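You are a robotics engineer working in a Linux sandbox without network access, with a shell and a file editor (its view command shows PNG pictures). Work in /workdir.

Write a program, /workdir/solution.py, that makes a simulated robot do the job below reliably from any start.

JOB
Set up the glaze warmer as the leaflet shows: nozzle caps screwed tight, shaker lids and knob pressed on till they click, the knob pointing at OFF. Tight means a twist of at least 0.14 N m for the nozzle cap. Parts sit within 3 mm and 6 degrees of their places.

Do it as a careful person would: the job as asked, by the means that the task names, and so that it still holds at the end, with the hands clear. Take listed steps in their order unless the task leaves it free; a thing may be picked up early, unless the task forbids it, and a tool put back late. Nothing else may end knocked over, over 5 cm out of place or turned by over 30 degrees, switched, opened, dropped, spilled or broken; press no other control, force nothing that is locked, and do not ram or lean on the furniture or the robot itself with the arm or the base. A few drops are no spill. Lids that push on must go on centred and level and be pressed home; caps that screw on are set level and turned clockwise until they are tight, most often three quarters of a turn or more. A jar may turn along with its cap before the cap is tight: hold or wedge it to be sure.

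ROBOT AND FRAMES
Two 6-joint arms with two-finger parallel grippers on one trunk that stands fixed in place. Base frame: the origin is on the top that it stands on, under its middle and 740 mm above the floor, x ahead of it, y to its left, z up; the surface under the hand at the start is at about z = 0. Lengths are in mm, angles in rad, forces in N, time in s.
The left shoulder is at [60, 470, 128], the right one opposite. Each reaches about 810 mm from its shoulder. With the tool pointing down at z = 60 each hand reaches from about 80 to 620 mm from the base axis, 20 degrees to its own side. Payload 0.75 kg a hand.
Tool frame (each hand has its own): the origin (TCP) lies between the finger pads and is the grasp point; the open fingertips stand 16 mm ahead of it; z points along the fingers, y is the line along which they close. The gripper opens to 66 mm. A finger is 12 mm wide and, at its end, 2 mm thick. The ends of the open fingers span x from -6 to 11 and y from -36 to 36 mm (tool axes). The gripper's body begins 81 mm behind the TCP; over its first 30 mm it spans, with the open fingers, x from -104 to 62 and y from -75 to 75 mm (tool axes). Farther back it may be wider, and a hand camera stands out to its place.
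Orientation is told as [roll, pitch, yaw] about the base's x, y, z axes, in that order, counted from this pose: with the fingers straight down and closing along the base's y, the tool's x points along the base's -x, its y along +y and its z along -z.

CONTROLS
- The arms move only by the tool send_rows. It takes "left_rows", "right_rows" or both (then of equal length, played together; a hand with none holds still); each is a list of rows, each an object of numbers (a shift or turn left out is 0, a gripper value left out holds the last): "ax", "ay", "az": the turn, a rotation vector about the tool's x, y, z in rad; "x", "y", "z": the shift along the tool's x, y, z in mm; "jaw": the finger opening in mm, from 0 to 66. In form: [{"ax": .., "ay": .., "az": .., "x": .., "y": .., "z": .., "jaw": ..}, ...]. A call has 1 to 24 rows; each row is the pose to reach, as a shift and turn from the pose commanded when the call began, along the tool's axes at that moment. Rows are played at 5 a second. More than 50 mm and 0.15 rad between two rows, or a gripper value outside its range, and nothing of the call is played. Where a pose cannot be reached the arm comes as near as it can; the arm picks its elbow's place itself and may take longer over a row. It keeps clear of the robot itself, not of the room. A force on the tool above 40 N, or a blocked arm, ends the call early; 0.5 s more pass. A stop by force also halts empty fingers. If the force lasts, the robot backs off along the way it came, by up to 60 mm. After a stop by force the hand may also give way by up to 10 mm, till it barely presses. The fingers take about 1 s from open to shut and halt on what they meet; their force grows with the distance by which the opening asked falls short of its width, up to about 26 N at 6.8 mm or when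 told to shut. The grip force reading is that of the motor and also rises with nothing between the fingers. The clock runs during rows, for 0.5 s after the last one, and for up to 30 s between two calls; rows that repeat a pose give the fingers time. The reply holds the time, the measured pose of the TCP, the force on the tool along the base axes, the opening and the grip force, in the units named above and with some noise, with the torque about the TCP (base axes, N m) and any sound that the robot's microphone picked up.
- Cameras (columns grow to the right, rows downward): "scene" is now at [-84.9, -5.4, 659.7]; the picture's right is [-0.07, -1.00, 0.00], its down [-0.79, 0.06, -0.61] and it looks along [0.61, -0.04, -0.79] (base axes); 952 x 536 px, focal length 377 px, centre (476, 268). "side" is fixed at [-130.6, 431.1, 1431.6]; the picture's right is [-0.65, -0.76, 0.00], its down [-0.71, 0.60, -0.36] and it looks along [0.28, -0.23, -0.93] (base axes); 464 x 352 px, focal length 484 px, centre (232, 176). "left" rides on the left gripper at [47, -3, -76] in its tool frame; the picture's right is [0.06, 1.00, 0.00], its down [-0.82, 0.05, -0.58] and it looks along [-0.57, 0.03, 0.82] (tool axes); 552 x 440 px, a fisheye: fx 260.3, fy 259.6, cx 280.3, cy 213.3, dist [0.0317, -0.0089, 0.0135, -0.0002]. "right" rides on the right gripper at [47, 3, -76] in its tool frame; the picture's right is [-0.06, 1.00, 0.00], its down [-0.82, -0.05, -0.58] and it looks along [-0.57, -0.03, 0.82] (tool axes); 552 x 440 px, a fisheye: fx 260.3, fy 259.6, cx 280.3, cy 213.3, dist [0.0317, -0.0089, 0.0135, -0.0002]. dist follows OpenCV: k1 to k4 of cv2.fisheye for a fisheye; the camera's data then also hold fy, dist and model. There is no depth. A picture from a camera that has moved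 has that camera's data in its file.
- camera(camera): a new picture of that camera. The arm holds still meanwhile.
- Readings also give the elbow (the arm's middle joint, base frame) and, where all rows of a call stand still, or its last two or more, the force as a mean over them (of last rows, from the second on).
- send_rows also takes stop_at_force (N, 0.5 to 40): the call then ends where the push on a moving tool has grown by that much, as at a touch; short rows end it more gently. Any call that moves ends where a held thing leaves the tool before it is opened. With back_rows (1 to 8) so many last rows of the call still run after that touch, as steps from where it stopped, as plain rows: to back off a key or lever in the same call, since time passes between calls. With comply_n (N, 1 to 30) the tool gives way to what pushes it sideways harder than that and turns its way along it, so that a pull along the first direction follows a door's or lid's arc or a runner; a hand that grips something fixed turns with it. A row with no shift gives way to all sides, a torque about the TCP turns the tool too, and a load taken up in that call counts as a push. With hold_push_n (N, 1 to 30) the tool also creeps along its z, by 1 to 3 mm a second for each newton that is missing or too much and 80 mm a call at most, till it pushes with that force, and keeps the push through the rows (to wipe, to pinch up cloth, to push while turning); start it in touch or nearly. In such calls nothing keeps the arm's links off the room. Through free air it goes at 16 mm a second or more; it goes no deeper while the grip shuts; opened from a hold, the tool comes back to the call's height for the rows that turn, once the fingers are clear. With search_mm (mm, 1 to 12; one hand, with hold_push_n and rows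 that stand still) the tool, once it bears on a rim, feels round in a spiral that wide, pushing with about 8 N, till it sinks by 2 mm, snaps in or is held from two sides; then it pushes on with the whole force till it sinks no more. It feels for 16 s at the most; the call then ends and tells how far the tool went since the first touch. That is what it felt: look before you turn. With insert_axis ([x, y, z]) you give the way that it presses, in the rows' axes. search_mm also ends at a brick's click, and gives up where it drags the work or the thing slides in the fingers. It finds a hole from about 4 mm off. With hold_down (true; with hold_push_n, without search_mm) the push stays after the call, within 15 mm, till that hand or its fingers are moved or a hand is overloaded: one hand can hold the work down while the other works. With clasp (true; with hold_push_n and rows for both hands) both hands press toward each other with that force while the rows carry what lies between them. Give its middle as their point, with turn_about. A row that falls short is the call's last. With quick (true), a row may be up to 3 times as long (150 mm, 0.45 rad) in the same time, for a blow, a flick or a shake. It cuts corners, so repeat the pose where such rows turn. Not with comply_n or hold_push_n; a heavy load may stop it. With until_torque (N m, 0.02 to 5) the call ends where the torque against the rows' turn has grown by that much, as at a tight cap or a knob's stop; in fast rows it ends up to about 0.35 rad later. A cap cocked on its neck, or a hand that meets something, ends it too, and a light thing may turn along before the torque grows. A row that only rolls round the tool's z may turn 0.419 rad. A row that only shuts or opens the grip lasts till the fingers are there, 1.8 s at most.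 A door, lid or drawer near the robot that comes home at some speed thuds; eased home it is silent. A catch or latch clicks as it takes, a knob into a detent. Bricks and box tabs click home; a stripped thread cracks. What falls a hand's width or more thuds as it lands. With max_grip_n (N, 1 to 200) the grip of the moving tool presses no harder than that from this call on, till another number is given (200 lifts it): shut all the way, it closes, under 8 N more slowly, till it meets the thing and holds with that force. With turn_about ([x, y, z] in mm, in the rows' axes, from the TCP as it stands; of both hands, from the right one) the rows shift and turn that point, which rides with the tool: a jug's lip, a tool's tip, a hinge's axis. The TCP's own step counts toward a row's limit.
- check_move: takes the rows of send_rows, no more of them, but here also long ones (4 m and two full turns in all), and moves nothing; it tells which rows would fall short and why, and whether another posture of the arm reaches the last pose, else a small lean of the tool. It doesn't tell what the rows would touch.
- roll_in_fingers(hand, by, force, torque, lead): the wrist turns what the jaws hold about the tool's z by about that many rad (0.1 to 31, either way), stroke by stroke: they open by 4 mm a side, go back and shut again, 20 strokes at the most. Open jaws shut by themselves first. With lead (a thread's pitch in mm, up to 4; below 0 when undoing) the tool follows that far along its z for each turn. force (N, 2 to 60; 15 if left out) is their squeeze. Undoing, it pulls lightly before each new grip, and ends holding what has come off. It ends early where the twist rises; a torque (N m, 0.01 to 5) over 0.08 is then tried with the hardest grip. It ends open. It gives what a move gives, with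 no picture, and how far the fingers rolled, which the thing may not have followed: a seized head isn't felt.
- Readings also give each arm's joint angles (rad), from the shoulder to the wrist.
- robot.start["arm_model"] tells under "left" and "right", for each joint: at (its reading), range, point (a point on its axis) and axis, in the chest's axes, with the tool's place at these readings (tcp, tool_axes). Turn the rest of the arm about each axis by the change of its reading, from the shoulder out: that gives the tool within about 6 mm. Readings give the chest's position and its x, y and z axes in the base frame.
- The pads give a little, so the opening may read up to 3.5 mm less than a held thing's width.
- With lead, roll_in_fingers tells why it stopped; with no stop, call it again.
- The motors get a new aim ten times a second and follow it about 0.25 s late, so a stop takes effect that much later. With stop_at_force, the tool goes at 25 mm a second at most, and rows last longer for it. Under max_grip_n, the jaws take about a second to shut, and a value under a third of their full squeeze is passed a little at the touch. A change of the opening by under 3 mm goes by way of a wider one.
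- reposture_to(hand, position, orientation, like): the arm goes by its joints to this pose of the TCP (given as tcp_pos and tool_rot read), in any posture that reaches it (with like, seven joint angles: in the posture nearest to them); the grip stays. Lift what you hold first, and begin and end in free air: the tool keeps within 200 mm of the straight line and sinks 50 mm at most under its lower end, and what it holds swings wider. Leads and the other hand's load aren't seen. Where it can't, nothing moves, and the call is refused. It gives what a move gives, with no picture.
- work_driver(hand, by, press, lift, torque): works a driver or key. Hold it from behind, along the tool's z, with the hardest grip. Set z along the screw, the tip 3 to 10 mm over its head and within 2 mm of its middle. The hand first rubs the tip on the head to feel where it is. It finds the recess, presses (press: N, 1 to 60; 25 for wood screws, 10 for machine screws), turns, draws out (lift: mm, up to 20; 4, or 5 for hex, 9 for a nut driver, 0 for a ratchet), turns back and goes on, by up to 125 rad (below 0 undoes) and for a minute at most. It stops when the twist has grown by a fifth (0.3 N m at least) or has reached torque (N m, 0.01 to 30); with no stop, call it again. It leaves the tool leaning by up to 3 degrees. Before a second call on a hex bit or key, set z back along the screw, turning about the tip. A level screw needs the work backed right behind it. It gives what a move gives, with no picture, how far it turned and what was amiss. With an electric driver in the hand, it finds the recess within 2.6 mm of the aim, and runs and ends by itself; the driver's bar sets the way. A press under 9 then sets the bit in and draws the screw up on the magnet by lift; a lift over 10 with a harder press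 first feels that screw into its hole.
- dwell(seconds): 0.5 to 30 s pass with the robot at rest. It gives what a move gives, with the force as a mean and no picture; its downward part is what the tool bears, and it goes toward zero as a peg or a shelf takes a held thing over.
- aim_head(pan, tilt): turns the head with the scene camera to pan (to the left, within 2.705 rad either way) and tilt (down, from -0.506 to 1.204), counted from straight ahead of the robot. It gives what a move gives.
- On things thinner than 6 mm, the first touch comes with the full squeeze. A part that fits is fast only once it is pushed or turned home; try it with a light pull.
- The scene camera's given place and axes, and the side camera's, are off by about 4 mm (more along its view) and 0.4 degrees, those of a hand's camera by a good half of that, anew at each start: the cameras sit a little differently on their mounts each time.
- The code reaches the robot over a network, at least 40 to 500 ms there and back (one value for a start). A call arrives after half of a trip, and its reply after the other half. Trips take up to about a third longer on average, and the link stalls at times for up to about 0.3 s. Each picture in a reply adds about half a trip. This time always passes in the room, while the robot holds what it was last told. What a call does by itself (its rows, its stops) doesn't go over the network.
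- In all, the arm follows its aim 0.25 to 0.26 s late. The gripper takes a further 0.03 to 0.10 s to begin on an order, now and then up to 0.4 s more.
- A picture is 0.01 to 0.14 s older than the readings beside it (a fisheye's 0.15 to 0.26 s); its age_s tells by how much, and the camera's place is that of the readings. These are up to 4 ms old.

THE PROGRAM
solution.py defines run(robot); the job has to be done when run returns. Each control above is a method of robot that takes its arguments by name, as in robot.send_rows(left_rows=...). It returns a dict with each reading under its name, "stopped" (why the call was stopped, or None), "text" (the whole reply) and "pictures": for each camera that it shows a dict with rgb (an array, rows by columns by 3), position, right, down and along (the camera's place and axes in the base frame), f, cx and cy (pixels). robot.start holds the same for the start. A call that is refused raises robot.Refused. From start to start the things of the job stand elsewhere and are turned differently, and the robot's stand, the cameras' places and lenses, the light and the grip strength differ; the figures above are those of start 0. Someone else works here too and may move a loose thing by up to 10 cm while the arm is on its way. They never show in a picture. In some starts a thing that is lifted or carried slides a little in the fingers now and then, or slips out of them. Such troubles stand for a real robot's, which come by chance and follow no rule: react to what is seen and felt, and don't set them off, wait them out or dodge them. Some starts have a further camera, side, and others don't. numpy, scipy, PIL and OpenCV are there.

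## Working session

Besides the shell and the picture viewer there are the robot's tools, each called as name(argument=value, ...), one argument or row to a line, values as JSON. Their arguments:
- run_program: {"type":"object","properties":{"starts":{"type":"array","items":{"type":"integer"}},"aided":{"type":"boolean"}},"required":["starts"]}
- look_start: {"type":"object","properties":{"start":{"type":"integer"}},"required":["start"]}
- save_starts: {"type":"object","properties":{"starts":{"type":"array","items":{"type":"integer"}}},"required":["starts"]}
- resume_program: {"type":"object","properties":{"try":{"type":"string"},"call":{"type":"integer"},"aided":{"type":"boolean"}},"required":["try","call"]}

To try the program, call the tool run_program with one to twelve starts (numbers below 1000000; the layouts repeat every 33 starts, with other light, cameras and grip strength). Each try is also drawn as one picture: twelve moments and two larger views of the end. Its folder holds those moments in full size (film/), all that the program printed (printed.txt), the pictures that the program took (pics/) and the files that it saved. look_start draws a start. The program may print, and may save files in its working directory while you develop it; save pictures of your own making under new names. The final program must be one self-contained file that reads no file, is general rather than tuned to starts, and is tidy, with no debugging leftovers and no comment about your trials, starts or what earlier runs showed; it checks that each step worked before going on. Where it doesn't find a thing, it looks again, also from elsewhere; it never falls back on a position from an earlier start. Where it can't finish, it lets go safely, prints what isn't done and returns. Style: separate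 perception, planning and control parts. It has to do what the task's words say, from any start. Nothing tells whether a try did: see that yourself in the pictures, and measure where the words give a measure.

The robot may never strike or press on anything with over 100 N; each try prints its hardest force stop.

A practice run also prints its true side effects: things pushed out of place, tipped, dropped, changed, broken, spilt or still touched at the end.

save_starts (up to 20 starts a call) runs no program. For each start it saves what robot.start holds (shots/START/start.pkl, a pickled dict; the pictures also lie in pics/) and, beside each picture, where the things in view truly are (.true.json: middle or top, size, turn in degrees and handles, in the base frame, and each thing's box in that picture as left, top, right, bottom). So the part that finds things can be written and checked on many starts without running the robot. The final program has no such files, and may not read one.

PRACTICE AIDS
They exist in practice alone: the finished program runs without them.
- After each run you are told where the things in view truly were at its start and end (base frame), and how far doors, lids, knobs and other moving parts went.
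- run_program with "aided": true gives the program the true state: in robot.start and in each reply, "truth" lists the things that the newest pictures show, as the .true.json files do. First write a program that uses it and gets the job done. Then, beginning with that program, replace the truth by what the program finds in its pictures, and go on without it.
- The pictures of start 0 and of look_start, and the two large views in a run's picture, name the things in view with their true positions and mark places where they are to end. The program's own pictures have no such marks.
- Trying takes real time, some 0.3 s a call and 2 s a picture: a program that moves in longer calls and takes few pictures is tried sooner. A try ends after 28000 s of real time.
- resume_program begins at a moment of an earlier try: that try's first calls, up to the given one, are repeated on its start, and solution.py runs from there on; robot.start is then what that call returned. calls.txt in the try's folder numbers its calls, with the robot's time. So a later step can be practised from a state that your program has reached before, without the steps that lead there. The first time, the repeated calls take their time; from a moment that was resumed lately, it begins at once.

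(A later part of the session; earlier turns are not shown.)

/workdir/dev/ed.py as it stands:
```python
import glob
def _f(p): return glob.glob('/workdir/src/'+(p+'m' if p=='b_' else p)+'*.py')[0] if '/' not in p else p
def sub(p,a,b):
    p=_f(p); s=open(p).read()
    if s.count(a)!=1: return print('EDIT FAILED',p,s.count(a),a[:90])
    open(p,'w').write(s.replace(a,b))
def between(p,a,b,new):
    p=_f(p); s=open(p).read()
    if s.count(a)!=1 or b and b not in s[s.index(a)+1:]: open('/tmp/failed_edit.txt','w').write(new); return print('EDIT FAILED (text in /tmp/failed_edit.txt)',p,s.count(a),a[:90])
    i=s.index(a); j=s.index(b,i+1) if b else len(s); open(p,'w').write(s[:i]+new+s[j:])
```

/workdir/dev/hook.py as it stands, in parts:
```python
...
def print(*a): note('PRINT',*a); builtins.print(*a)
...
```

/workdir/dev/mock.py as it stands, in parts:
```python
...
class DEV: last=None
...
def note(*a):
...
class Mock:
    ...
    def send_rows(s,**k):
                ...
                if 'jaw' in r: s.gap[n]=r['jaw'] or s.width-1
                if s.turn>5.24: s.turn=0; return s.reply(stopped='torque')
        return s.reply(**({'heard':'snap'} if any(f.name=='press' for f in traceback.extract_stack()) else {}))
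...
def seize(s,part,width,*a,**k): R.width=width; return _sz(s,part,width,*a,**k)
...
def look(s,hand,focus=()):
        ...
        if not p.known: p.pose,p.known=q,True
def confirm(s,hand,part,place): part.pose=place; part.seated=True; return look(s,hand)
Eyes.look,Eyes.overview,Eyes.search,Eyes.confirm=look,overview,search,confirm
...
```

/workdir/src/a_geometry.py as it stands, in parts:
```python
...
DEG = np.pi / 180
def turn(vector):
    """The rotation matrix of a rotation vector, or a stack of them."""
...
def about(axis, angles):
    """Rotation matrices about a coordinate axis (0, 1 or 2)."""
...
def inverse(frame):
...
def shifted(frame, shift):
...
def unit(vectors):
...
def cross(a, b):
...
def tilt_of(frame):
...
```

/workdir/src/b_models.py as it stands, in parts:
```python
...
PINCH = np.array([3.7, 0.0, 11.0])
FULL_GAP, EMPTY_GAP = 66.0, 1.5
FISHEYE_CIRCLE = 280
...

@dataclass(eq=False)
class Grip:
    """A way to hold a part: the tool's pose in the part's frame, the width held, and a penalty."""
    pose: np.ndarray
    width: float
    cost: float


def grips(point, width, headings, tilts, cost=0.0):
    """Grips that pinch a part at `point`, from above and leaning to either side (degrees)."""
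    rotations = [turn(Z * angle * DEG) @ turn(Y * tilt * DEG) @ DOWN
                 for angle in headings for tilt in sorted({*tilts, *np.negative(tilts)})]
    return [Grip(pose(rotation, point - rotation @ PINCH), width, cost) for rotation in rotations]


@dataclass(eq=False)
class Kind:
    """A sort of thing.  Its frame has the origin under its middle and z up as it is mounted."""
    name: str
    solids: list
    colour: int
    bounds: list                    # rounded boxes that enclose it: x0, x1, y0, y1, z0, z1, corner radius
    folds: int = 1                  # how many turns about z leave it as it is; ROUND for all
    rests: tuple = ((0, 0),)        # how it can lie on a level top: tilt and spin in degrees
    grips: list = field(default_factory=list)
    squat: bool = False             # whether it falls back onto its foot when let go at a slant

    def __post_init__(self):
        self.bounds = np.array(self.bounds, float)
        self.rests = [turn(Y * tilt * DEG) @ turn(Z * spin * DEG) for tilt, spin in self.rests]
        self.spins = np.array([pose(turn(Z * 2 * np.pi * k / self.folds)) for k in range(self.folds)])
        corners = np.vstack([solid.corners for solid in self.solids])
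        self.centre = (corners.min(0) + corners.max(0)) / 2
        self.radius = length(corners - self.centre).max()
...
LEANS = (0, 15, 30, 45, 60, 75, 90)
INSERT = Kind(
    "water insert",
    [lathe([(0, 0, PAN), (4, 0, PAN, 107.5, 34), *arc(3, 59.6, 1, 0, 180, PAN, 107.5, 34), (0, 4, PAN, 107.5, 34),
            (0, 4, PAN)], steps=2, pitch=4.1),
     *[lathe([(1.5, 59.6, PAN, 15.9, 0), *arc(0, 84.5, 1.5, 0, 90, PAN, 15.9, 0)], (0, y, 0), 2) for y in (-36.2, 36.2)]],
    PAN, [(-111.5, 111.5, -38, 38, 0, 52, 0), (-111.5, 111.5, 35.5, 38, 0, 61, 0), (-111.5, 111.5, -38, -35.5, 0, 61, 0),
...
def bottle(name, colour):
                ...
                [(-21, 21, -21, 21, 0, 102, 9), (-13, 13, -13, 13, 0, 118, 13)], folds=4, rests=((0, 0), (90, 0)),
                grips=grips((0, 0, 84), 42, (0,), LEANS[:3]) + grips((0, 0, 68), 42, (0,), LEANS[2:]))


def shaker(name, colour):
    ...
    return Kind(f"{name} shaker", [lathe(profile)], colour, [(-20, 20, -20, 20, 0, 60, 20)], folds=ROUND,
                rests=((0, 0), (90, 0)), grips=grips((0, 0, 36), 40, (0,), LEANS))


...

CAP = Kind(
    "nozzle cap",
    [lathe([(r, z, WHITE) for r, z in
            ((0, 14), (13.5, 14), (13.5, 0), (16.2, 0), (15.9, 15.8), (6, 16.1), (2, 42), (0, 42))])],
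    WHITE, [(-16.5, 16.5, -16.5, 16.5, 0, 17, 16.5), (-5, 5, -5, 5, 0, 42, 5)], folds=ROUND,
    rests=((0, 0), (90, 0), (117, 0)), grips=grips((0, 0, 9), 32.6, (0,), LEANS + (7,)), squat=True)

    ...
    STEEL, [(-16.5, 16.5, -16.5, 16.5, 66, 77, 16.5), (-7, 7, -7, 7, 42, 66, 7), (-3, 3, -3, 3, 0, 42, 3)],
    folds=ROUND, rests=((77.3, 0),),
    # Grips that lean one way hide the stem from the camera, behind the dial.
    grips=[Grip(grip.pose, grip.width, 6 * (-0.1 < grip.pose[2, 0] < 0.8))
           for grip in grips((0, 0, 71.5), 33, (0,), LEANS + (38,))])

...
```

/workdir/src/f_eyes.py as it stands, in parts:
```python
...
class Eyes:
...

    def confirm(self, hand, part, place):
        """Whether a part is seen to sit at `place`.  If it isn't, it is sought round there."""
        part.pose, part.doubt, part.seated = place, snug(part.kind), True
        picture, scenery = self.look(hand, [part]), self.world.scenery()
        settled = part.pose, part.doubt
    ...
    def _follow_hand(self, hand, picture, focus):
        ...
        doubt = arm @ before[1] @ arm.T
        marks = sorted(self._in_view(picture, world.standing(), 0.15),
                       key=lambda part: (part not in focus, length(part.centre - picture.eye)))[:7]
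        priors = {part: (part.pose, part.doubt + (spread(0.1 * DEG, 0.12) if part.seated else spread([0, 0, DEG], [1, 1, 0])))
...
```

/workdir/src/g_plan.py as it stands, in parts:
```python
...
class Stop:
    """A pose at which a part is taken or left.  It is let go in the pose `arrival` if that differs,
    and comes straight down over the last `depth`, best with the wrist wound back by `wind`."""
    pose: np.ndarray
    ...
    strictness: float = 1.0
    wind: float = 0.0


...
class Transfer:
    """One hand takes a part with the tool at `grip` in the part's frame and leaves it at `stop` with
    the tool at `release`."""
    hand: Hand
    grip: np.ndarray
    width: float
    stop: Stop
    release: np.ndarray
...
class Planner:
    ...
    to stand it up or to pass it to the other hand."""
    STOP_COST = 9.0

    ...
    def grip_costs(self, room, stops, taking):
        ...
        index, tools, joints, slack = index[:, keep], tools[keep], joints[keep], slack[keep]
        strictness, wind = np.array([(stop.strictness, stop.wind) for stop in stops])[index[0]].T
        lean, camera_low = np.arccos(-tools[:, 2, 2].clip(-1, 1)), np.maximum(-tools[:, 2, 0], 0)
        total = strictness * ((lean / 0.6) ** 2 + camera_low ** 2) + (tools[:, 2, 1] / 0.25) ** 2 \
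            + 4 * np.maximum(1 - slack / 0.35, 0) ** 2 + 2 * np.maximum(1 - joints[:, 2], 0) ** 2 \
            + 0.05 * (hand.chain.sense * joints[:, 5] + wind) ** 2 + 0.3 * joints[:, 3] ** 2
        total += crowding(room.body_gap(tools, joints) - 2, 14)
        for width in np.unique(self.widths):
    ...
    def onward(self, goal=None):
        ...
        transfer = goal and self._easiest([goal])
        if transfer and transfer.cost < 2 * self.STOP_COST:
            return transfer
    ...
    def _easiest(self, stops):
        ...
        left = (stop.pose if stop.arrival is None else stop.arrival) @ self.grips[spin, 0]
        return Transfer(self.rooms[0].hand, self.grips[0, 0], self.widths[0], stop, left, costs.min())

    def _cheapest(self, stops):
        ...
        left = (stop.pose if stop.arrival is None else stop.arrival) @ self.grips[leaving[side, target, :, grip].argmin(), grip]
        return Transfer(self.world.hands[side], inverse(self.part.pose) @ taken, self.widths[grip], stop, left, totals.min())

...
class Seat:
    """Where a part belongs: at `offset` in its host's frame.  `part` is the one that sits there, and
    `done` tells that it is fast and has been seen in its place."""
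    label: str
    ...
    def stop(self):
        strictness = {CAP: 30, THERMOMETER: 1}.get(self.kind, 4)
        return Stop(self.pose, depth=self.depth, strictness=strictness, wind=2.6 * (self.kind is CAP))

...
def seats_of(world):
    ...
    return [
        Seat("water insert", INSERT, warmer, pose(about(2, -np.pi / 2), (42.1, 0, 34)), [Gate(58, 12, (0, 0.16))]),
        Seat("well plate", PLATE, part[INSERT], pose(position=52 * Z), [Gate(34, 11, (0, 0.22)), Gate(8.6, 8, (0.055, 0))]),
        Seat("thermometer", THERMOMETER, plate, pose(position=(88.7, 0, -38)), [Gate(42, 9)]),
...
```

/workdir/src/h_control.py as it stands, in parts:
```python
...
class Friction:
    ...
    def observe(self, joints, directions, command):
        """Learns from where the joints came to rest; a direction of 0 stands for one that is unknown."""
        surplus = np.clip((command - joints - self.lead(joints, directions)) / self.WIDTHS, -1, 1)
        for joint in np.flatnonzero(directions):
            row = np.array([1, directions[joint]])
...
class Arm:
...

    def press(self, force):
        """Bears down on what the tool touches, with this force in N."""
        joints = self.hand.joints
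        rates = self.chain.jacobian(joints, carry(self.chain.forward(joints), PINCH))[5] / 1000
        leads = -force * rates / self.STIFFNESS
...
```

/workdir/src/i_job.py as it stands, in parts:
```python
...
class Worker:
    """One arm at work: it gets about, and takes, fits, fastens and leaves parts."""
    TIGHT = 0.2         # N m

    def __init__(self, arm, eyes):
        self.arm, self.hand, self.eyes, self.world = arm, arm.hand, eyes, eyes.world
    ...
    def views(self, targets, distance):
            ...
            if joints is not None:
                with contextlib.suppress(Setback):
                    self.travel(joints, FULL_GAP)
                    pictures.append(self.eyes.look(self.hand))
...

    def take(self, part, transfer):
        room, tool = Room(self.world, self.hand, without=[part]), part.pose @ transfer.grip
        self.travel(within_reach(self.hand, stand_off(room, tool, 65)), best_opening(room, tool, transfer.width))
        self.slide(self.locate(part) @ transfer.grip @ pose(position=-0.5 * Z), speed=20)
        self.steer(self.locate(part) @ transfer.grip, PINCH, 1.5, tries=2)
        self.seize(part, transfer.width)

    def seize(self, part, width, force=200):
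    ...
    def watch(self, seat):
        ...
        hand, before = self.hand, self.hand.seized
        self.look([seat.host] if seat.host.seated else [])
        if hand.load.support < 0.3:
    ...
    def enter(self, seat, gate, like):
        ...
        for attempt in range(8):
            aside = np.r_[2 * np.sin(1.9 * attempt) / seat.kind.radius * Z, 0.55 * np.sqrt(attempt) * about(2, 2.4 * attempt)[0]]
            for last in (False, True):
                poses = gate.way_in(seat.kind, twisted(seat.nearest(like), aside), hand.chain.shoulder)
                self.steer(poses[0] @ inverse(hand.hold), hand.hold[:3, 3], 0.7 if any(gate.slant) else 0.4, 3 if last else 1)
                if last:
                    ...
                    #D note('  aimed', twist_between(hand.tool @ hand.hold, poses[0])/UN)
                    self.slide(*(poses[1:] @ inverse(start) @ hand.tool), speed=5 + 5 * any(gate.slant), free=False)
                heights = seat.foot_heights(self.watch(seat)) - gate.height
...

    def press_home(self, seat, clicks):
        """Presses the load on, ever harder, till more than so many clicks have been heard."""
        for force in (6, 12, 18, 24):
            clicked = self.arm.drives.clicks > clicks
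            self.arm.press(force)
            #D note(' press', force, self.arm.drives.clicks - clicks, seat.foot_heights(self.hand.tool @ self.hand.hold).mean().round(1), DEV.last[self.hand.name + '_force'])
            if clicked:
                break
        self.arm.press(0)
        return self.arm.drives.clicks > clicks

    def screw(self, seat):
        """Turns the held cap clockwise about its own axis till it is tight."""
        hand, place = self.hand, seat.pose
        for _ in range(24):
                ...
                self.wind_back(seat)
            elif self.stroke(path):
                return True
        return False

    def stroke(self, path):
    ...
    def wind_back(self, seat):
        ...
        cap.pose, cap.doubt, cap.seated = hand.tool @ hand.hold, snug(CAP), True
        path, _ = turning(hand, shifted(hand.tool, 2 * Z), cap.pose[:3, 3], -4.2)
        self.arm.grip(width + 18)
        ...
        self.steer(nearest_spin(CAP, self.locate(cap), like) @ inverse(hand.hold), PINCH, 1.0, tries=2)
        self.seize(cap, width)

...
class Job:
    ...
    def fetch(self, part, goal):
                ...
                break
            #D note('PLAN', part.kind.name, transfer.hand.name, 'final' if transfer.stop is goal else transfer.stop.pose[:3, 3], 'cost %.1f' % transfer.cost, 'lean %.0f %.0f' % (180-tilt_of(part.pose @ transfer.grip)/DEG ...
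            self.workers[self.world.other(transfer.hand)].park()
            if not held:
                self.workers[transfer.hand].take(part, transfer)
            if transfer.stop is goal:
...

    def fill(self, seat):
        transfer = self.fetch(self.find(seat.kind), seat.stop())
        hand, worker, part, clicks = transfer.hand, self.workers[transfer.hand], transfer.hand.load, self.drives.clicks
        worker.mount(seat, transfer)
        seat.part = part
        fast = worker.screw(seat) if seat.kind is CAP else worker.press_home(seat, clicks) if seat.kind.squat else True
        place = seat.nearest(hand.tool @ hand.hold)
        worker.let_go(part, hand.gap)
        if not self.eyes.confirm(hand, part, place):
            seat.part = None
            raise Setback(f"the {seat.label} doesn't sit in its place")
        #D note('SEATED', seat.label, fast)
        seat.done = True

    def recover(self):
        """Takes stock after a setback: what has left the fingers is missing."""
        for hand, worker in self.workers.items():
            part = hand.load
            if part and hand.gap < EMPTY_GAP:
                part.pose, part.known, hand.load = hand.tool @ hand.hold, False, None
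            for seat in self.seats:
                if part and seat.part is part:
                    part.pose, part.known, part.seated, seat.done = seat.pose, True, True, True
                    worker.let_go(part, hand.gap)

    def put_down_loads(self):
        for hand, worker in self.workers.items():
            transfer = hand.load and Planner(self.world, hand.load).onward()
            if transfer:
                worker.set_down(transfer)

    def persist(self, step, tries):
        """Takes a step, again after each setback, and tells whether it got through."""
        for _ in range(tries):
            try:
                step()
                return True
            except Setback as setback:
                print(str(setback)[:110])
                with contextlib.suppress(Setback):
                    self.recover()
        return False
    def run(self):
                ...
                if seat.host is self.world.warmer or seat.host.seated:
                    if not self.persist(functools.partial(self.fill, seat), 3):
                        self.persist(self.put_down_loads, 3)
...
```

View /workdir/v/a.png

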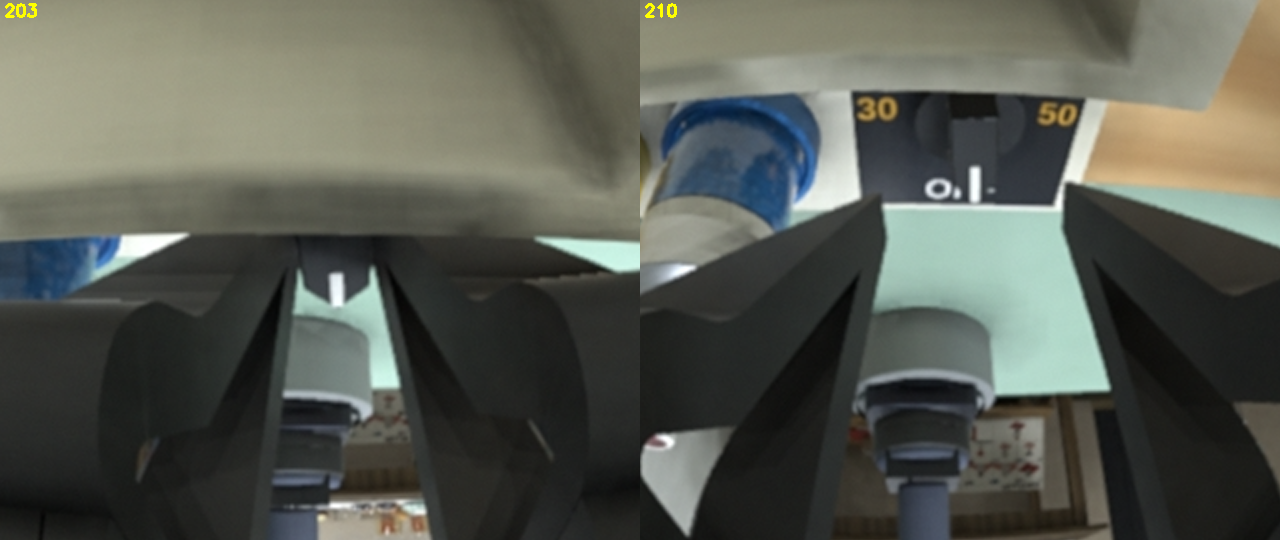

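```bash
cd /workdir && export OMP_NUM_THREADS=1; ls dev/worlds; cat > /tmp/d.py <<'E'
import sys; sys.argv=sys.argv[:1]
exec(open('/workdir/dev/mock.py').read())
k=6
cache=pickle.load(open(f'/workdir/dev/worlds/{k}.pkl','rb')); R=Mock(pickle.load(open(f'/workdir/shots/{k}/start.pkl','rb'))); J=Job(R)
for w in J.workers.values(): w.unfold()
J.survey()
for i in range(4): J.fill(J.seats[i])
W=J.world; print(W.warmer.pose[:3,3])
for p in W.parts[2:5]: print(p.kind.name,p.centre,p.pose[:3,2])
p=W.parts[3]; P=Planner(W,p); g=J.seats[4].stop()
for room in P.rooms:
    tools=(p.pose@P.grips).reshape(-1,4,4); tools=tools[(tools[:,2,2]<-.45)&(abs(tools[:,2,1])<.5)]; q=room.hand.joints_for(tools)
    print(np.c_[q*10,room.body_gap(tools,q),room.gaps(finger_cloud(51),tools).min(1),room.gaps(GRIPPER_CLOUD,tools).argmin(1),room.gaps(finger_cloud(51),tools).argmin(1),np.arccos(-tools[:,2,2])/DEG])
    break
E
python3 /tmp/d.py
```

```text
0.pkl
1.pkl
12.pkl
13.pkl
19.pkl
22.pkl
28.pkl
31.pkl
6.pkl
7.pkl
[326.0  84.2   0.0]
chocolate bottle [368.3   9.6  97.0] [0.0 0.0 1.0]
strawberry bottle [134.7 339.0  21.0] [-1.0 -0.0 -0.0]
pandan bottle [179.1 164.7  59.0] [-0.0 -0.0  1.0]
[[ 23.5   1.8  26.9  -6.9  12.5  -1.9 -22.8  -3.6   0.0  66.0  60.0]
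 [ 11.3  -4.9  27.4   0.0   8.9 -19.9 -11.4   6.8  67.0  66.0   0.0]
 [ 15.1  -5.1  27.9  -3.4   8.8 -13.8 -17.2   5.9  67.0  66.0  15.0]
 [ 18.8  -3.8  28.1  -6.0   9.9  -8.3 -17.2   3.6  67.0  66.0  30.0]
 [ 21.4  -1.3  27.9  -7.1  11.1  -4.4 -17.1   1.4  67.0  66.0  45.0]
 [ 22.9   1.6  27.3  -7.5  12.2  -1.9 -22.8  -1.9   0.0  66.0  60.0]
 [ 23.4   1.4  27.0  -6.9  12.7  29.3 -15.1  -3.7  67.0  66.0  60.0]
 [ 22.7   1.2  27.4  -7.5  12.4  29.3 -17.2  -1.3  67.0  66.0  60.0]
 [ 21.1  -1.7  27.9  -7.2  11.3  26.6 -17.2   1.5  67.0  66.0  45.0]
 [ 18.4  -4.0  28.1  -6.1  10.0  22.7 -17.2   3.0  67.0  66.0  30.0]
 [ 14.6  -5.2  27.9  -3.4   8.8  17.0 -17.1   5.0  67.0  66.0  15.0]
 [ 10.8  -4.7  27.3   0.0   8.8  11.1  -8.0   6.3  67.0  66.0   0.0]]
```

View /workdir/shots/6/pics/000_scene.png

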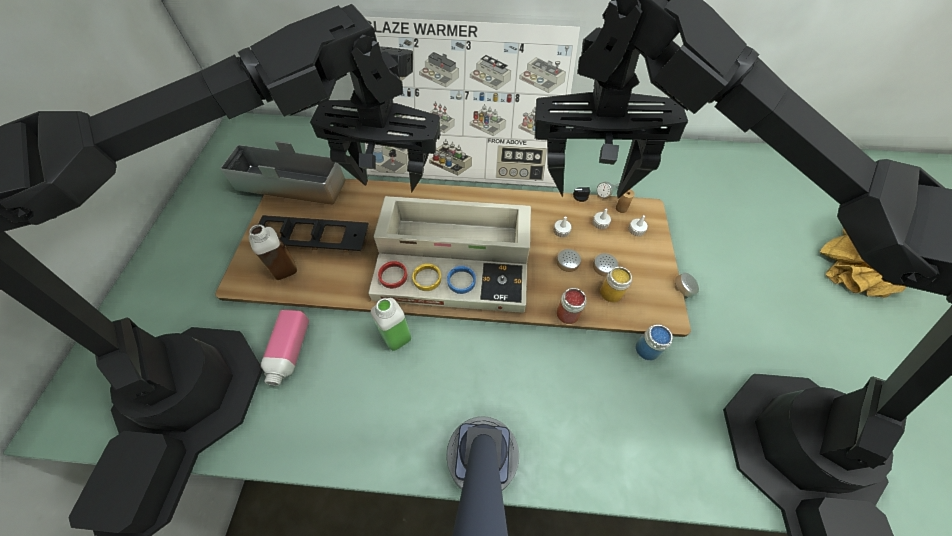

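```bash
cd /workdir && export OMP_NUM_THREADS=1
cat > /tmp/e.py <<'E'
import sys; sys.path.insert(0,'/workdir/dev')
from ed import *
sub('b_','''grips=grips((0, 0, 84), 42, (0,), LEANS[:3]) + grips((0, 0, 68), 42, (0,), LEANS[2:]))''',
'''grips=side_on(grips((0, 0, 84), 42, (0,), LEANS[:3]) + grips((0, 0, 68), 42, (0,), LEANS[2:]), 2)
                + grips((0, 0, 42), 42, (0,), LEANS[4:]) + grips((0, 0, 25), 42, (0,), LEANS[4:], 4))''')
sub('b_','grips=grips((0, 0, 36), 40, (0,), LEANS))','grips=side_on(grips((0, 0, 36), 40, (0,), LEANS), 2))')
sub('b_','''rests=((77.3, 0),),
    # Grips that lean one way hide the stem from the camera, behind the dial.
    grips=[Grip(grip.pose, grip.width, 6 * (-0.1 < grip.pose[2, 0] < 0.8))
           for grip in grips((0, 0, 71.5), 33, (0,), LEANS + (38,))])''','''rests=((77.3, 0),), grips=side_on(grips((0, 0, 71.5), 33, (0,), LEANS + (38,)), 6, 35 * DEG))''')
sub('b_','''@dataclass(eq=False)
class Kind:''','''def side_on(choices, penalty, blind=10 * DEG):
    """The grips, with a penalty on those in which the hand's camera sees the part end-on."""
    return [Grip(grip.pose, grip.width, grip.cost + penalty * (grip.pose[2, :3] @ TOWARD_CAMERA > np.cos(blind)))
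            for grip in choices]


@dataclass(eq=False)
class Kind:''')
sub('b_','''FULL_GAP, EMPTY_GAP''','''TOWARD_CAMERA = unit([43, 0, -87])
FULL_GAP, EMPTY_GAP''')
sub('b_','blind=10 * DEG','blind=20 * DEG')
sub('b_','grips=grips((0, 0, 9), 32.6, (0,), LEANS + (7,))','grips=grips(*CAP_GRIP, (0,), LEANS + (7,))')
sub('b_','CAP = Kind(','CAP_GRIP = (0, 0, 9), 32.6\nCAP = Kind(')
# planner
sub('g_','''    and comes straight down over the last `depth`, best with the wrist wound back by `wind`."""''','''    and comes straight down over the last `depth`."""''')
sub('g_','    wind: float = 0.0\n','')
sub('g_','''        strictness, wind = np.array([(stop.strictness, stop.wind) for stop in stops])[index[0]].T
        lean, camera_low = np.arccos(-tools[:, 2, 2].clip(-1, 1)), np.maximum(-tools[:, 2, 0], 0)
        total = strictness * ((lean / 0.6) ** 2 + camera_low ** 2) + (tools[:, 2, 1] / 0.25) ** 2 \\
            + 4 * np.maximum(1 - slack / 0.35, 0) ** 2 + 2 * np.maximum(1 - joints[:, 2], 0) ** 2 \\
            + 0.05 * (hand.chain.sense * joints[:, 5] + wind) ** 2 + 0.3 * joints[:, 3] ** 2
''','''        strictness = np.array([stop.strictness for stop in stops])[index[0]]
        lean, stretch = np.arccos(-tools[:, 2, 2].clip(-1, 1)), np.maximum(1.1 - joints[:, 2], 0)
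        total = strictness * ((lean / 0.6) ** 2 + 3 * stretch ** 2) + (tools[:, 2, 1] / 0.25) ** 2 \\
            + 4 * np.maximum(1 - slack / 0.35, 0) ** 2 + 0.05 * joints[:, 5] ** 2 + 0.3 * joints[:, 3] ** 2
''')
sub('g_','STOP_COST = 9.0','STOP_COST = 5.0')
sub('g_','transfer.cost < 2 * self.STOP_COST','transfer.cost < 3 * self.STOP_COST')
sub('g_','''        strictness = {CAP: 30, THERMOMETER: 1}.get(self.kind, 4)
        return Stop(self.pose, depth=self.depth, strictness=strictness, wind=2.6 * (self.kind is CAP))''',
'''        return Stop(self.pose, depth=self.depth, strictness=1 if self.kind is THERMOMETER else 4)''')
sub('g_','''@dataclass(eq=False)
class Stop:''','''def screwing_grip(world, cap):
    """The hand, and its grip on a seated cap, that turn the cap farthest in one stroke."""
    options = []
    for hand in world.hands:
        room = Room(world, hand, without=[cap], alone=True)
        for grip in grips(*CAP_GRIP, (0,), (0, 4, 8, 12, 18)):
            tools = pose(about(2, -0.1 * np.arange(126)), cap.pose[:3, 3]) @ grip.pose
            joints = hand.joints_for(tools, 1)
            free = (hand.chain.slack(joints) > 0.12) & (room.least_gap(joints, grip.width + 14) > 2)
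            blocked = np.flatnonzero(np.r_[True, ~free, True])
            first, count = blocked[np.diff(blocked).argmax()], np.diff(blocked).max() - 1
            if count:
                merit = 0.1 * count + 2 * joints[first, 2] + 6 * tilt_of(grip.pose)
                options.append((merit, hand, Grip(inverse(cap.pose) @ tools[first], grip.width, 0)))
    return max(options, key=lambda option: option[0], default=(0, None, None))[1:]


@dataclass(eq=False)
class Stop:''')
between('g_','''@dataclass(eq=False)
class Gate:''','''@dataclass(eq=False)
class Seat:''','''@dataclass(eq=False)
class Gate:
    """An opening that a part's foot meets `height` above its seat and is tried into by `stroke`.  A long
    part is slanted `along` and `across` itself so that one edge or corner goes in first; it is pushed
    against the walls and then levelled.  If its middle is `guided` already, it is turned instead of
    shifted across."""
    height: float
    stroke: float
    along: float = 0.0
    across: float = 0.0
    guided: bool = False

    def way_in(self, kind, seated, shoulder):
        """The part's poses from just above the opening into it."""
        slants, halves = np.array([self.along, self.across]), kind.bounds[0, [1, 3]]
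        sides = np.sign(slants) * np.sign((shoulder - seated[:3, 3]) @ seated[:3, :2])

        def at(shares, up, outward):
            """The pose with these shares of the slants, and the lowest corner so far up and outward."""
            slopes, shift = slants * shares, sides * outward
            yaw = self.guided * sides[0] * shift[1] / halves[0]
            return seated @ pose(about(2, yaw) @ turn(cross(Z, np.r_[sides * slopes, 0])),
                                 (shift[0], 0 if self.guided else shift[1], self.height + slopes @ halves + up))

        if not slants.any():
            return [at(0, 5, 0), at(0, -self.stroke, 0)]
        way = [at(1, 5, -3), at(1, -5, -3), at(1, -5, 2)]
        if self.along:
            return way + [at((1, 0), -5, (2, 1.5)), at(0, -self.stroke, (2, 0))]
        return way + [at(0, -self.stroke, 2)]


''')
sub('g_','[Gate(58, 12, (0, 0.16))]','[Gate(58, 15, 0.05, 0.14)]')
sub('g_','[Gate(34, 11, (0, 0.22)), Gate(8.6, 8, (0.055, 0))]','[Gate(34, 11, 0, 0.22), Gate(8.6, 9, 0.055, 0.12, True)]')
sub('g_','''    """Where a part belongs: at `offset` in its host's frame.  `part` is the one that sits there, and
    `done` tells that it is fast and has been seen in its place."""''','''    """Where a part belongs: at `offset` in its host's frame.  `part` is the one that has been seen to
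    sit there, and `done` tells that it is fast too."""''')
# control
sub('h_','''        surplus = np.clip((command - joints - self.lead(joints, directions)) / self.WIDTHS, -1, 1)
''','''        surplus = command - joints - self.lead(joints, directions)
        # A nearly straight arm may bend its elbow otherwise than asked, with the tool just where it should be.
        surplus -= surplus[2] / (1 + (joints[2] / 0.9) ** 6) * np.array([0, -0.5, 1, 0, -0.5, 0])
        surplus = np.clip(surplus / self.WIDTHS, -0.7, 0.7)
''')
sub('h_','''    def press(self, force):
        """Bears down on what the tool touches, with this force in N."""
        joints = self.hand.joints
''','''    def press(self, joints, force):
        """Bears down in this posture on what the tool touches, with this force in N."""
''')
# job
sub('i_','''    def take(self, part, transfer):
        room, tool = Room(self.world, self.hand, without=[part]), part.pose @ transfer.grip
        self.travel(within_reach(self.hand, stand_off(room, tool, 65)), best_opening(room, tool, transfer.width))
        self.slide(self.locate(part) @ transfer.grip @ pose(position=-0.5 * Z), speed=20)
        self.steer(self.locate(part) @ transfer.grip, PINCH, 1.5, tries=2)
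        self.seize(part, transfer.width)
''','''    def take(self, part, grip, force=200):
        room, tool = Room(self.world, self.hand, without=[part]), part.pose @ grip.pose
        self.travel(within_reach(self.hand, stand_off(room, tool, 65)), best_opening(room, tool, grip.width))
        self.slide(self.locate(part) @ grip.pose @ pose(position=-0.5 * Z), speed=20)
        self.steer(self.locate(part) @ grip.pose, PINCH, 1.5, tries=2)
        self.seize(part, grip.width, force)
''')
sub('g_','''    """One hand takes a part with the tool at `grip` in the part's frame and leaves it at `stop` with
    the tool at `release`."""
    hand: Hand
    grip: np.ndarray
    width: float
''','''    """One hand takes a part with a grip and leaves it at `stop`, with the tool at `release`."""
    hand: Hand
    grip: Grip
''')
sub('g_','Transfer(self.rooms[0].hand, self.grips[0, 0], self.widths[0], stop, left, costs.min())','Transfer(self.rooms[0].hand, Grip(self.grips[0, 0], self.widths[0], 0), stop, left, costs.min())')
sub('g_','Transfer(self.world.hands[side], inverse(self.part.pose) @ taken, self.widths[grip], stop, left, totals.min())','Transfer(self.world.hands[side], Grip(inverse(self.part.pose) @ taken, self.widths[grip], 0), stop, left, totals.min())')
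sub('i_','part.pose @ transfer.grip)/DEG','part.pose @ transfer.grip.pose)/DEG')
sub('i_','.take(part, transfer)','.take(part, transfer.grip)')
sub('i_','2 * np.sin(1.9 * attempt) / seat.kind.radius * Z','DEG * np.sin(1.9 * attempt) * Z')
sub('i_','0.7 if any(gate.slant) else 0.4','0.7 if gate.across else 0.4')
sub('i_','speed=5 + 5 * any(gate.slant)','speed=10 if gate.across else 5')
sub('i_','self.look([seat.host] if seat.host.seated else [])','self.look([] if seat.host.kind in (WARMER, INSERT) else [seat.host])')
sub('f_','''        marks = sorted(self._in_view(picture, world.standing(), 0.15),
''','''        # Little but glare shows of the insert once it sits in the warmer.
        plain = [part for part in world.standing() if part in focus or not (part.seated and part.kind is INSERT)]
        marks = sorted(self._in_view(picture, plain, 0.15),
''')
between('i_','    def press_home(','    def screw(','''    def press_home(self, seat, clicks):
        """Presses the load on, ever harder, till more than so many clicks have been heard."""
        hand, drives = self.hand, self.arm.drives
        home = within_reach(hand, shifted(hand.tool, -seat.foot_heights(hand.tool @ hand.hold).mean() * Z))
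        for force in (10, 16, 22, 28):
            self.arm.press(home, force)
            #D note(' press', force, drives.clicks - clicks, seat.foot_heights(hand.tool @ hand.hold).mean().round(1), DEV.last[hand.name + '_force'])
            if drives.clicks > clicks:
                break
        self.arm.press(hand.joints, 0)
        if drives.clicks == clicks:
            raise Setback(f"the {seat.label} doesn't click")

''')
sub('i_','''            elif self.stroke(path):
                return True
        return False
''','''            elif self.stroke(path):
                return
        raise Setback(f"the {seat.label} doesn't get tight")
''')
sub('i_','''        path, _ = turning(hand, shifted(hand.tool, 2 * Z), cap.pose[:3, 3], -4.2)''','''        path, _ = turning(hand, shifted(hand.tool, 2 * Z), cap.pose[:3, 3], -5.6)''')
sub('i_','        self.seize(cap, width)','        self.seize(cap, width, self.CAP_SQUEEZE)')
sub('i_','    TIGHT = 0.2         # N m\n','    TIGHT = 0.2         # N m\n    CAP_SQUEEZE = 13    # N\n')
between('i_','    def fill(','    def put_down_loads(','''    def fill(self, seat):
        transfer = self.fetch(self.find(seat.kind), seat.stop())
        worker, clicks = self.workers[transfer.hand], self.drives.clicks
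        try:
            worker.mount(seat, transfer)
            if seat.kind in (LID, KNOB):
                worker.press_home(seat, clicks)
        except Setback:
            if self.drives.clicks == clicks:
                raise
        self.leave(worker, seat)
        seat.done = seat.kind is not CAP

    def tighten(self, seat):
        hand, grip = screwing_grip(self.world, seat.part)
        if hand is None:
            raise Setback(f"no hand can turn the {seat.label}")
        #D note('PLAN', seat.label, hand.name, 'final', 'cost 0', 'lean %.0f' % (180-tilt_of(grip.pose)/DEG))
        worker = self.workers[hand]
        self.workers[self.world.other(hand)].park()
        worker.take(seat.part, grip, worker.CAP_SQUEEZE)
        try:
            worker.screw(seat)
        finally:
            if hand.load:
                self.leave(worker, seat)
        seat.done = True

    def leave(self, worker, seat):
        """Lets go of a part in its seat and checks that it sits there."""
        hand, part = worker.hand, worker.hand.load
        sunk = min(seat.foot_heights(hand.tool @ hand.hold).mean(), 0) if seat.kind is CAP else 0
        seat.part, part.pose, part.seated = part, shifted(seat.pose, sunk * Z), True
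        self.persist(functools.partial(worker.let_go, part, hand.gap), 3)
        if not self.eyes.confirm(hand, part):
            seat.part = None
            raise Setback(f"the {seat.label} doesn't sit in its place")
        #D note('SEATED', seat.label)

    def complete(self, seat):
        if seat.part is None:
            self.fill(seat)
        if not seat.done:
            self.tighten(seat)

    def recover(self):
        """Takes stock after a setback: what has left the fingers is missing."""
        for hand in self.workers:
            part = hand.load
            if part and hand.gap < EMPTY_GAP:
                part.pose, part.known, hand.load = hand.tool @ hand.hold, False, None

''')
sub('i_','''                with contextlib.suppress(Setback):
                    self.recover()''','''                self.recover()''')
sub('i_','functools.partial(self.fill, seat), 3)','functools.partial(self.complete, seat), 5)')
sub('f_','''    def confirm(self, hand, part, place):
        """Whether a part is seen to sit at `place`.  If it isn't, it is sought round there."""
        part.pose, part.doubt, part.seated = place, snug(part.kind), True
''','''    def confirm(self, hand, part):
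        """Whether a part is seen to sit where it has been seated.  If it isn't, it is sought round there."""
        place, part.doubt = part.pose, snug(part.kind)
''')
sub('/workdir/dev/mock.py','def confirm(s,hand,part,place): part.pose=place; part.seated=True; return look(s,hand)','def confirm(s,hand,part): return look(s,hand)')
sub('/workdir/dev/mock.py','s.turn>5.24','s.turn>9.5')
E
python3 /tmp/e.py; (P=1 timeout 550 python3 dev/mock.py 6 19 > /tmp/m1.txt 2>&1 &  P=1 timeout 550 python3 dev/mock.py 0 28 > /tmp/m2.txt 2>&1; wait); cat /tmp/m1.txt /tmp/m2.txt | cut -c1-120
```

```text
== 6
44 PLAN water insert left final cost 0.1 lean 1 0 [499.9 457.2  53.7]
76 PLAN well plate left final cost 2.3 lean 0 0 [369.9 369.5  31.1]
110 PLAN thermometer right final cost 5.5 lean 15 60 [ 554.0 -230.3   15.8]
145 PLAN chocolate bottle left final cost 0.1 lean 0 0 [289.3 396.1  71.1]
175 PLAN strawberry bottle left [151.7 301.7  21.0] cost 17.1 lean 0 0 [134.7 339.0  21.0]
195 PLAN strawberry bottle left [110.0 260.0   0.0] cost 9.9 lean 45 45 [110.0 260.0  21.0]
222 PLAN strawberry bottle left final cost 0.8 lean 0 0 [110.0 260.0  59.0]
250 PLAN pandan bottle left final cost 0.6 lean 0 0 [179.1 164.7  59.0]
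275 PLAN nozzle cap right [130.0   0.0   0.0] cost 8.8 lean 0 0 [ 426.7 -120.1   33.0]
301 PLAN nozzle cap left final cost 1.3 lean 0 0 [130.0   0.0  21.0]
329 PLAN cap of the chocolate bottle left final cost 0 lean 0
397 PLAN nozzle cap right final cost 8.2 lean 30 30 [ 454.2 -199.4   33.1]
424 PLAN cap of the strawberry bottle left final cost 0 lean 0
496 PLAN nozzle cap right final cost 5.9 lean 15 15 [ 443.3 -269.6   33.1]
523 PLAN cap of the pandan bottle left final cost 0 lean 0
594 PLAN red shaker left final cost 1.6 lean 15 15 [ 243.3 -126.9   42.3]
618 PLAN yellow shaker right final cost 4.1 lean 30 30 [ 292.9 -205.5   42.5]
648 PLAN blue shaker right final cost 1.0 lean 15 15 [ 195.1 -260.9   30.2]
672 PLAN shaker lid right [130.0   0.0   0.0] cost 10.8 lean 0 0 [ 352.6 -130.5   20.1]
692 PLAN shaker lid left final cost 2.1 lean 0 0 [130.0   0.0   8.0]
722 PLAN shaker lid right final cost 7.6 lean 30 30 [ 349.1 -198.4   20.1]
751 PLAN shaker lid right final cost 3.0 lean 11 15 [ 320.8 -345.0   16.6]
782 PLAN heat knob right final cost 0.4 lean 0 0 [ 523.8 -162.0   22.6]
The glaze warmer is set up.
sim 815 calls 275 pics 167 cpu 49
== 19
44 PLAN water insert left final cost 0.9 lean 12 12 [518.7 337.9  54.9]
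72 PLAN well plate left final cost 5.0 lean 0 0 [368.2 256.9  31.2]
106 PLAN thermometer right final cost 3.0 lean 39 38 [ 559.7 -433.6    9.7]
141 PLAN chocolate bottle left final cost 0.3 lean 0 0 [269.9 364.2  70.9]
171 PLAN strawberry bottle left [130.0 -80.0   0.0] cost 11.0 lean 45 45 [102.8 218.0  20.9]
198 PLAN strawberry bottle left final cost 1.9 lean 15 15 [130.0 -80.0  59.0]
225 PLAN pandan bottle left final cost 4.9 lean 30 30 [177.3 313.0  59.0]
253 PLAN nozzle cap right final cost 6.4 lean 30 30 [ 401.8 -217.0   33.1]
279 PLAN cap of the chocolate bottle left final cost 0 lean 0
350 PLAN nozzle cap right final cost 2.8 lean 7 7 [ 434.3 -366.6   33.2]
378 PLAN cap of the strawberry bottle right final cost 0 lean 0
446 PLAN nozzle cap right final cost 0.8 lean 20 7 [ 397.4 -466.5   27.2]
472 PLAN cap of the pandan bottle right final cost 0 lean 0
540 PLAN red shaker right [170.0 220.0   0.0] cost 9.7 lean 45 45 [ 152.0 -291.0   19.9]
567 PLAN red shaker left final cost 0.0 lean 0 0 [170.0 220.0  30.0]
598 PLAN yellow shaker right final cost 0.0 lean 0 0 [ 262.6 -310.2   42.4]
626 PLAN blue shaker right final cost 3.1 lean 15 15 [ 179.5 -424.4   30.2]
652 PLAN shaker lid right final cost 4.0 lean 15 15 [ 283.9 -204.6   20.1]
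677 PLAN shaker lid right final cost 2.2 lean 0 0 [ 342.5 -310.6   20.1]
703 PLAN shaker lid right final cost 2.1 lean 0 0 [ 325.0 -401.8   20.1]
729 PLAN heat knob right [ 249.0 -239.4   12.0] cost 10.1 lean 23 60 [ 536.7 -272.3   17.2]
751 PLAN heat knob right final cost 0.3 lean 0 0 [ 250.0 -239.9   22.6]
The glaze warmer is set up.
sim 787 calls 263 pics 163 cpu 32
== 0
45 PLAN water insert left final cost 0.1 lean 0 0 [460.4 372.5  54.9]
73 PLAN well plate left final cost 2.1 lean 0 0 [318.7 311.0  31.3]
107 PLAN thermometer right final cost 3.9 lean 43 45 [ 465.5 -391.1   16.1]
141 PLAN chocolate bottle left final cost 0.0 lean 0 0 [410.8 155.9  71.2]
172 PLAN strawberry bottle left final cost 0.8 lean 0 0 [140.4 224.9  59.1]
198 PLAN pandan bottle right final cost 0.6 lean 0 0 [134.0  79.4  59.0]
231 PLAN nozzle cap right final cost 6.8 lean 30 30 [ 375.4 -179.0   33.1]
254 PLAN cap of the chocolate bottle left final cost 0 lean 0
325 PLAN nozzle cap right final cost 3.4 lean 15 15 [ 375.6 -257.1   33.2]
352 PLAN cap of the strawberry bottle left final cost 0 lean 0
423 PLAN nozzle cap right [ 350.0 -340.0   12.0] cost 13.0 lean 42 47 [ 384.8 -446.7   11.8]
453 PLAN nozzle cap right final cost 1.8 lean 7 7 [ 350.0 -330.1   33.0]
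477 PLAN cap of the pandan bottle right final cost 0 lean 0
545 PLAN red shaker right [110.0 200.0   0.0] cost 9.0 lean 45 45 [ 120.9 -194.8   19.9]
574 PLAN red shaker left final cost 0.0 lean 0 0 [110.0 200.0  30.0]
604 PLAN yellow shaker right [110.0 200.0   0.0] cost 9.2 lean 45 45 [ 107.0 -267.5   19.9]
636 PLAN yellow shaker left final cost 0.0 lean 0 0 [110.0 200.0  30.0]
667 PLAN blue shaker right final cost 1.2 lean 0 0 [ 148.6 -357.6   30.2]
695 PLAN shaker lid right final cost 6.8 lean 15 15 [ 297.7 -178.9   20.0]
720 PLAN shaker lid right final cost 3.9 lean 15 15 [ 310.9 -248.9   20.1]
746 PLAN shaker lid right final cost 2.1 lean 0 0 [ 259.2 -379.6   20.1]
773 PLAN heat knob right final cost 0.2 lean 0 0 [ 436.9 -232.2   22.6]
The glaze warmer is set up.
sim 810 calls 269 pics 163 cpu 58
== 28
45 PLAN water insert left final cost 0.1 lean 0 0 [487.5 419.9  53.5]
73 PLAN well plate left final cost 1.9 lean 0 0 [368.5 363.2  31.2]
107 PLAN thermometer right final cost 10.7 lean 22 60 [498.1  -5.5  21.7]
142 PLAN chocolate bottle left final cost 0.0 lean 0 0 [247.3 527.5  59.0]
173 PLAN strawberry bottle left final cost 0.9 lean 0 0 [171.4 294.8  59.2]
199 PLAN pandan bottle left final cost 1.0 lean 15 15 [501.0 114.2  71.2]
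225 PLAN nozzle cap right [130.0   0.0   0.0] cost 9.1 lean 0 0 [451.2 -84.7  33.0]
253 PLAN nozzle cap left final cost 1.3 lean 0 0 [130.0   0.0  21.0]
281 PLAN cap of the chocolate bottle left final cost 0 lean 0
349 PLAN nozzle cap right final cost 7.6 lean 30 30 [ 452.7 -204.0   33.1]
377 PLAN cap of the strawberry bottle left final cost 0 lean 0
448 PLAN nozzle cap right final cost 3.0 lean 11 15 [ 413.8 -360.6   27.3]
479 PLAN cap of the pandan bottle left final cost 0 lean 0
550 PLAN red shaker left final cost 1.0 lean 15 15 [ 189.3 -120.0   30.0]
574 PLAN yellow shaker right [110.0 240.0   0.0] cost 9.1 lean 45 45 [ 157.7 -190.8   19.9]
606 PLAN yellow shaker left final cost 0.0 lean 0 0 [110.0 240.0  30.0]
636 PLAN blue shaker right final cost 1.0 lean 15 15 [ 266.4 -333.2   42.1]
665 PLAN shaker lid right [110.0  80.0   0.0] cost 12.9 lean 15 15 [331.1 -95.0  20.1]
688 PLAN shaker lid left final cost 2.1 lean 0 0 [110.0  80.0   8.0]
718 PLAN shaker lid right final cost 7.5 lean 30 30 [ 368.4 -193.9   20.1]
747 PLAN shaker lid right final cost 3.8 lean 15 15 [ 348.0 -283.2   20.1]
there is no way to bring the heat knob
there is no way to bring the heat knob
there is no way to bring the heat knob
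there is no way to bring the heat knob
there is no way to bring the heat knob
Not done: heat knob
sim 777 calls 259 pics 157 cpu 236
```

```bash
cd /workdir && export OMP_NUM_THREADS=1; cat > /tmp/d.py <<'E'
import sys; sys.argv=sys.argv[:1]
exec(open('/workdir/dev/mock.py').read())
k=28
cache=pickle.load(open(f'/workdir/dev/worlds/{k}.pkl','rb')); R=Mock(pickle.load(open(f'/workdir/shots/{k}/start.pkl','rb'))); J=Job(R)
for w in J.workers.values(): w.unfold()
J.survey()
W=J.world; print(W.warmer.pose[:3,3],W.leaflet.pose[:3,3])
for s in J.seats[:-1]:
    p=J.find(s.kind); p.pose=s.pose; p.seated=True
p=W.parts[8]; print(p.pose[:3,:3]*10,p.centre); P=Planner(W,p)
for room in P.rooms[1:]:
    tools=(p.pose@P.grips).reshape(-1,4,4); ok=(tools[:,2,2]<-.3); tools=tools[ok]; q=room.hand.joints_for(tools)
    fg=np.array([room.gaps(finger_cloud(round(w+9)),t[None])[0] for w,t in zip(P.widths[ok],tools)])
    print(np.c_[q*10,room.body_gap(tools,q),room.gaps(GRIPPER_CLOUD,tools).argmin(1),fg.min(1),fg.argmin(1),np.arccos(-tools[:,2,2])/DEG,tools[:,2,1],P.widths[ok],np.arccos(-P.grips[0][ok][:,2,2])/DEG])
E
python3 /tmp/d.py; python3 -c "
import cv2; i=cv2.imread('/workdir/shots/28/pics/000_scene.png'); cv2.imwrite('/workdir/v/a.png',cv2.resize(i[100:300,450:750],None,fx=3,fy=3,interpolation=cv2.INTER_CUBIC))"
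```

```text
[324.7  77.7  -0.0] [543.2  78.6  -0.0]
[[-4.0 -4.7  7.8]
 [-9.1  2.1 -3.5]
 [ 0.0 -8.6 -5.2]] [ 570.8 -162.6   10.8]
[[  5.9  13.8 -14.4  -2.3  25.4   6.3 -79.0  12.0 -56.6  12.0  56.6  -0.7  32.0  90.0]
 [  5.4  14.2 -16.4   0.4  26.9   8.4 -80.0  12.0 -56.6  12.0  66.5  -0.7  32.0  75.0]
 [  2.6   8.6  12.4  11.4  10.9   3.3  -6.9   0.0  -6.8   0.0  56.6   0.7  32.0  90.0]
 [  2.2  10.7   9.3  11.9  14.0   3.8 -35.5   0.0  -6.5   0.0  66.5   0.7  32.0  75.0]
 [  5.5  14.1 -16.2   0.5  27.0 -22.9 -79.8  12.0 -56.6  12.0  66.5   0.7  32.0  75.0]
 [  6.0  13.7 -14.1  -2.2  25.5 -25.0 -79.8  12.0 -53.4  12.0  56.6   0.7  32.0  90.0]
 [  2.2  10.4   9.8  12.0  13.9 -27.8 -17.0   0.0  -8.3   0.0  66.5  -0.7  32.0  75.0]
 [  2.6   8.4  12.7  11.5  10.8 -28.2  -6.1   7.0  -6.8   0.0  56.6  -0.7  32.0  90.0]]
```

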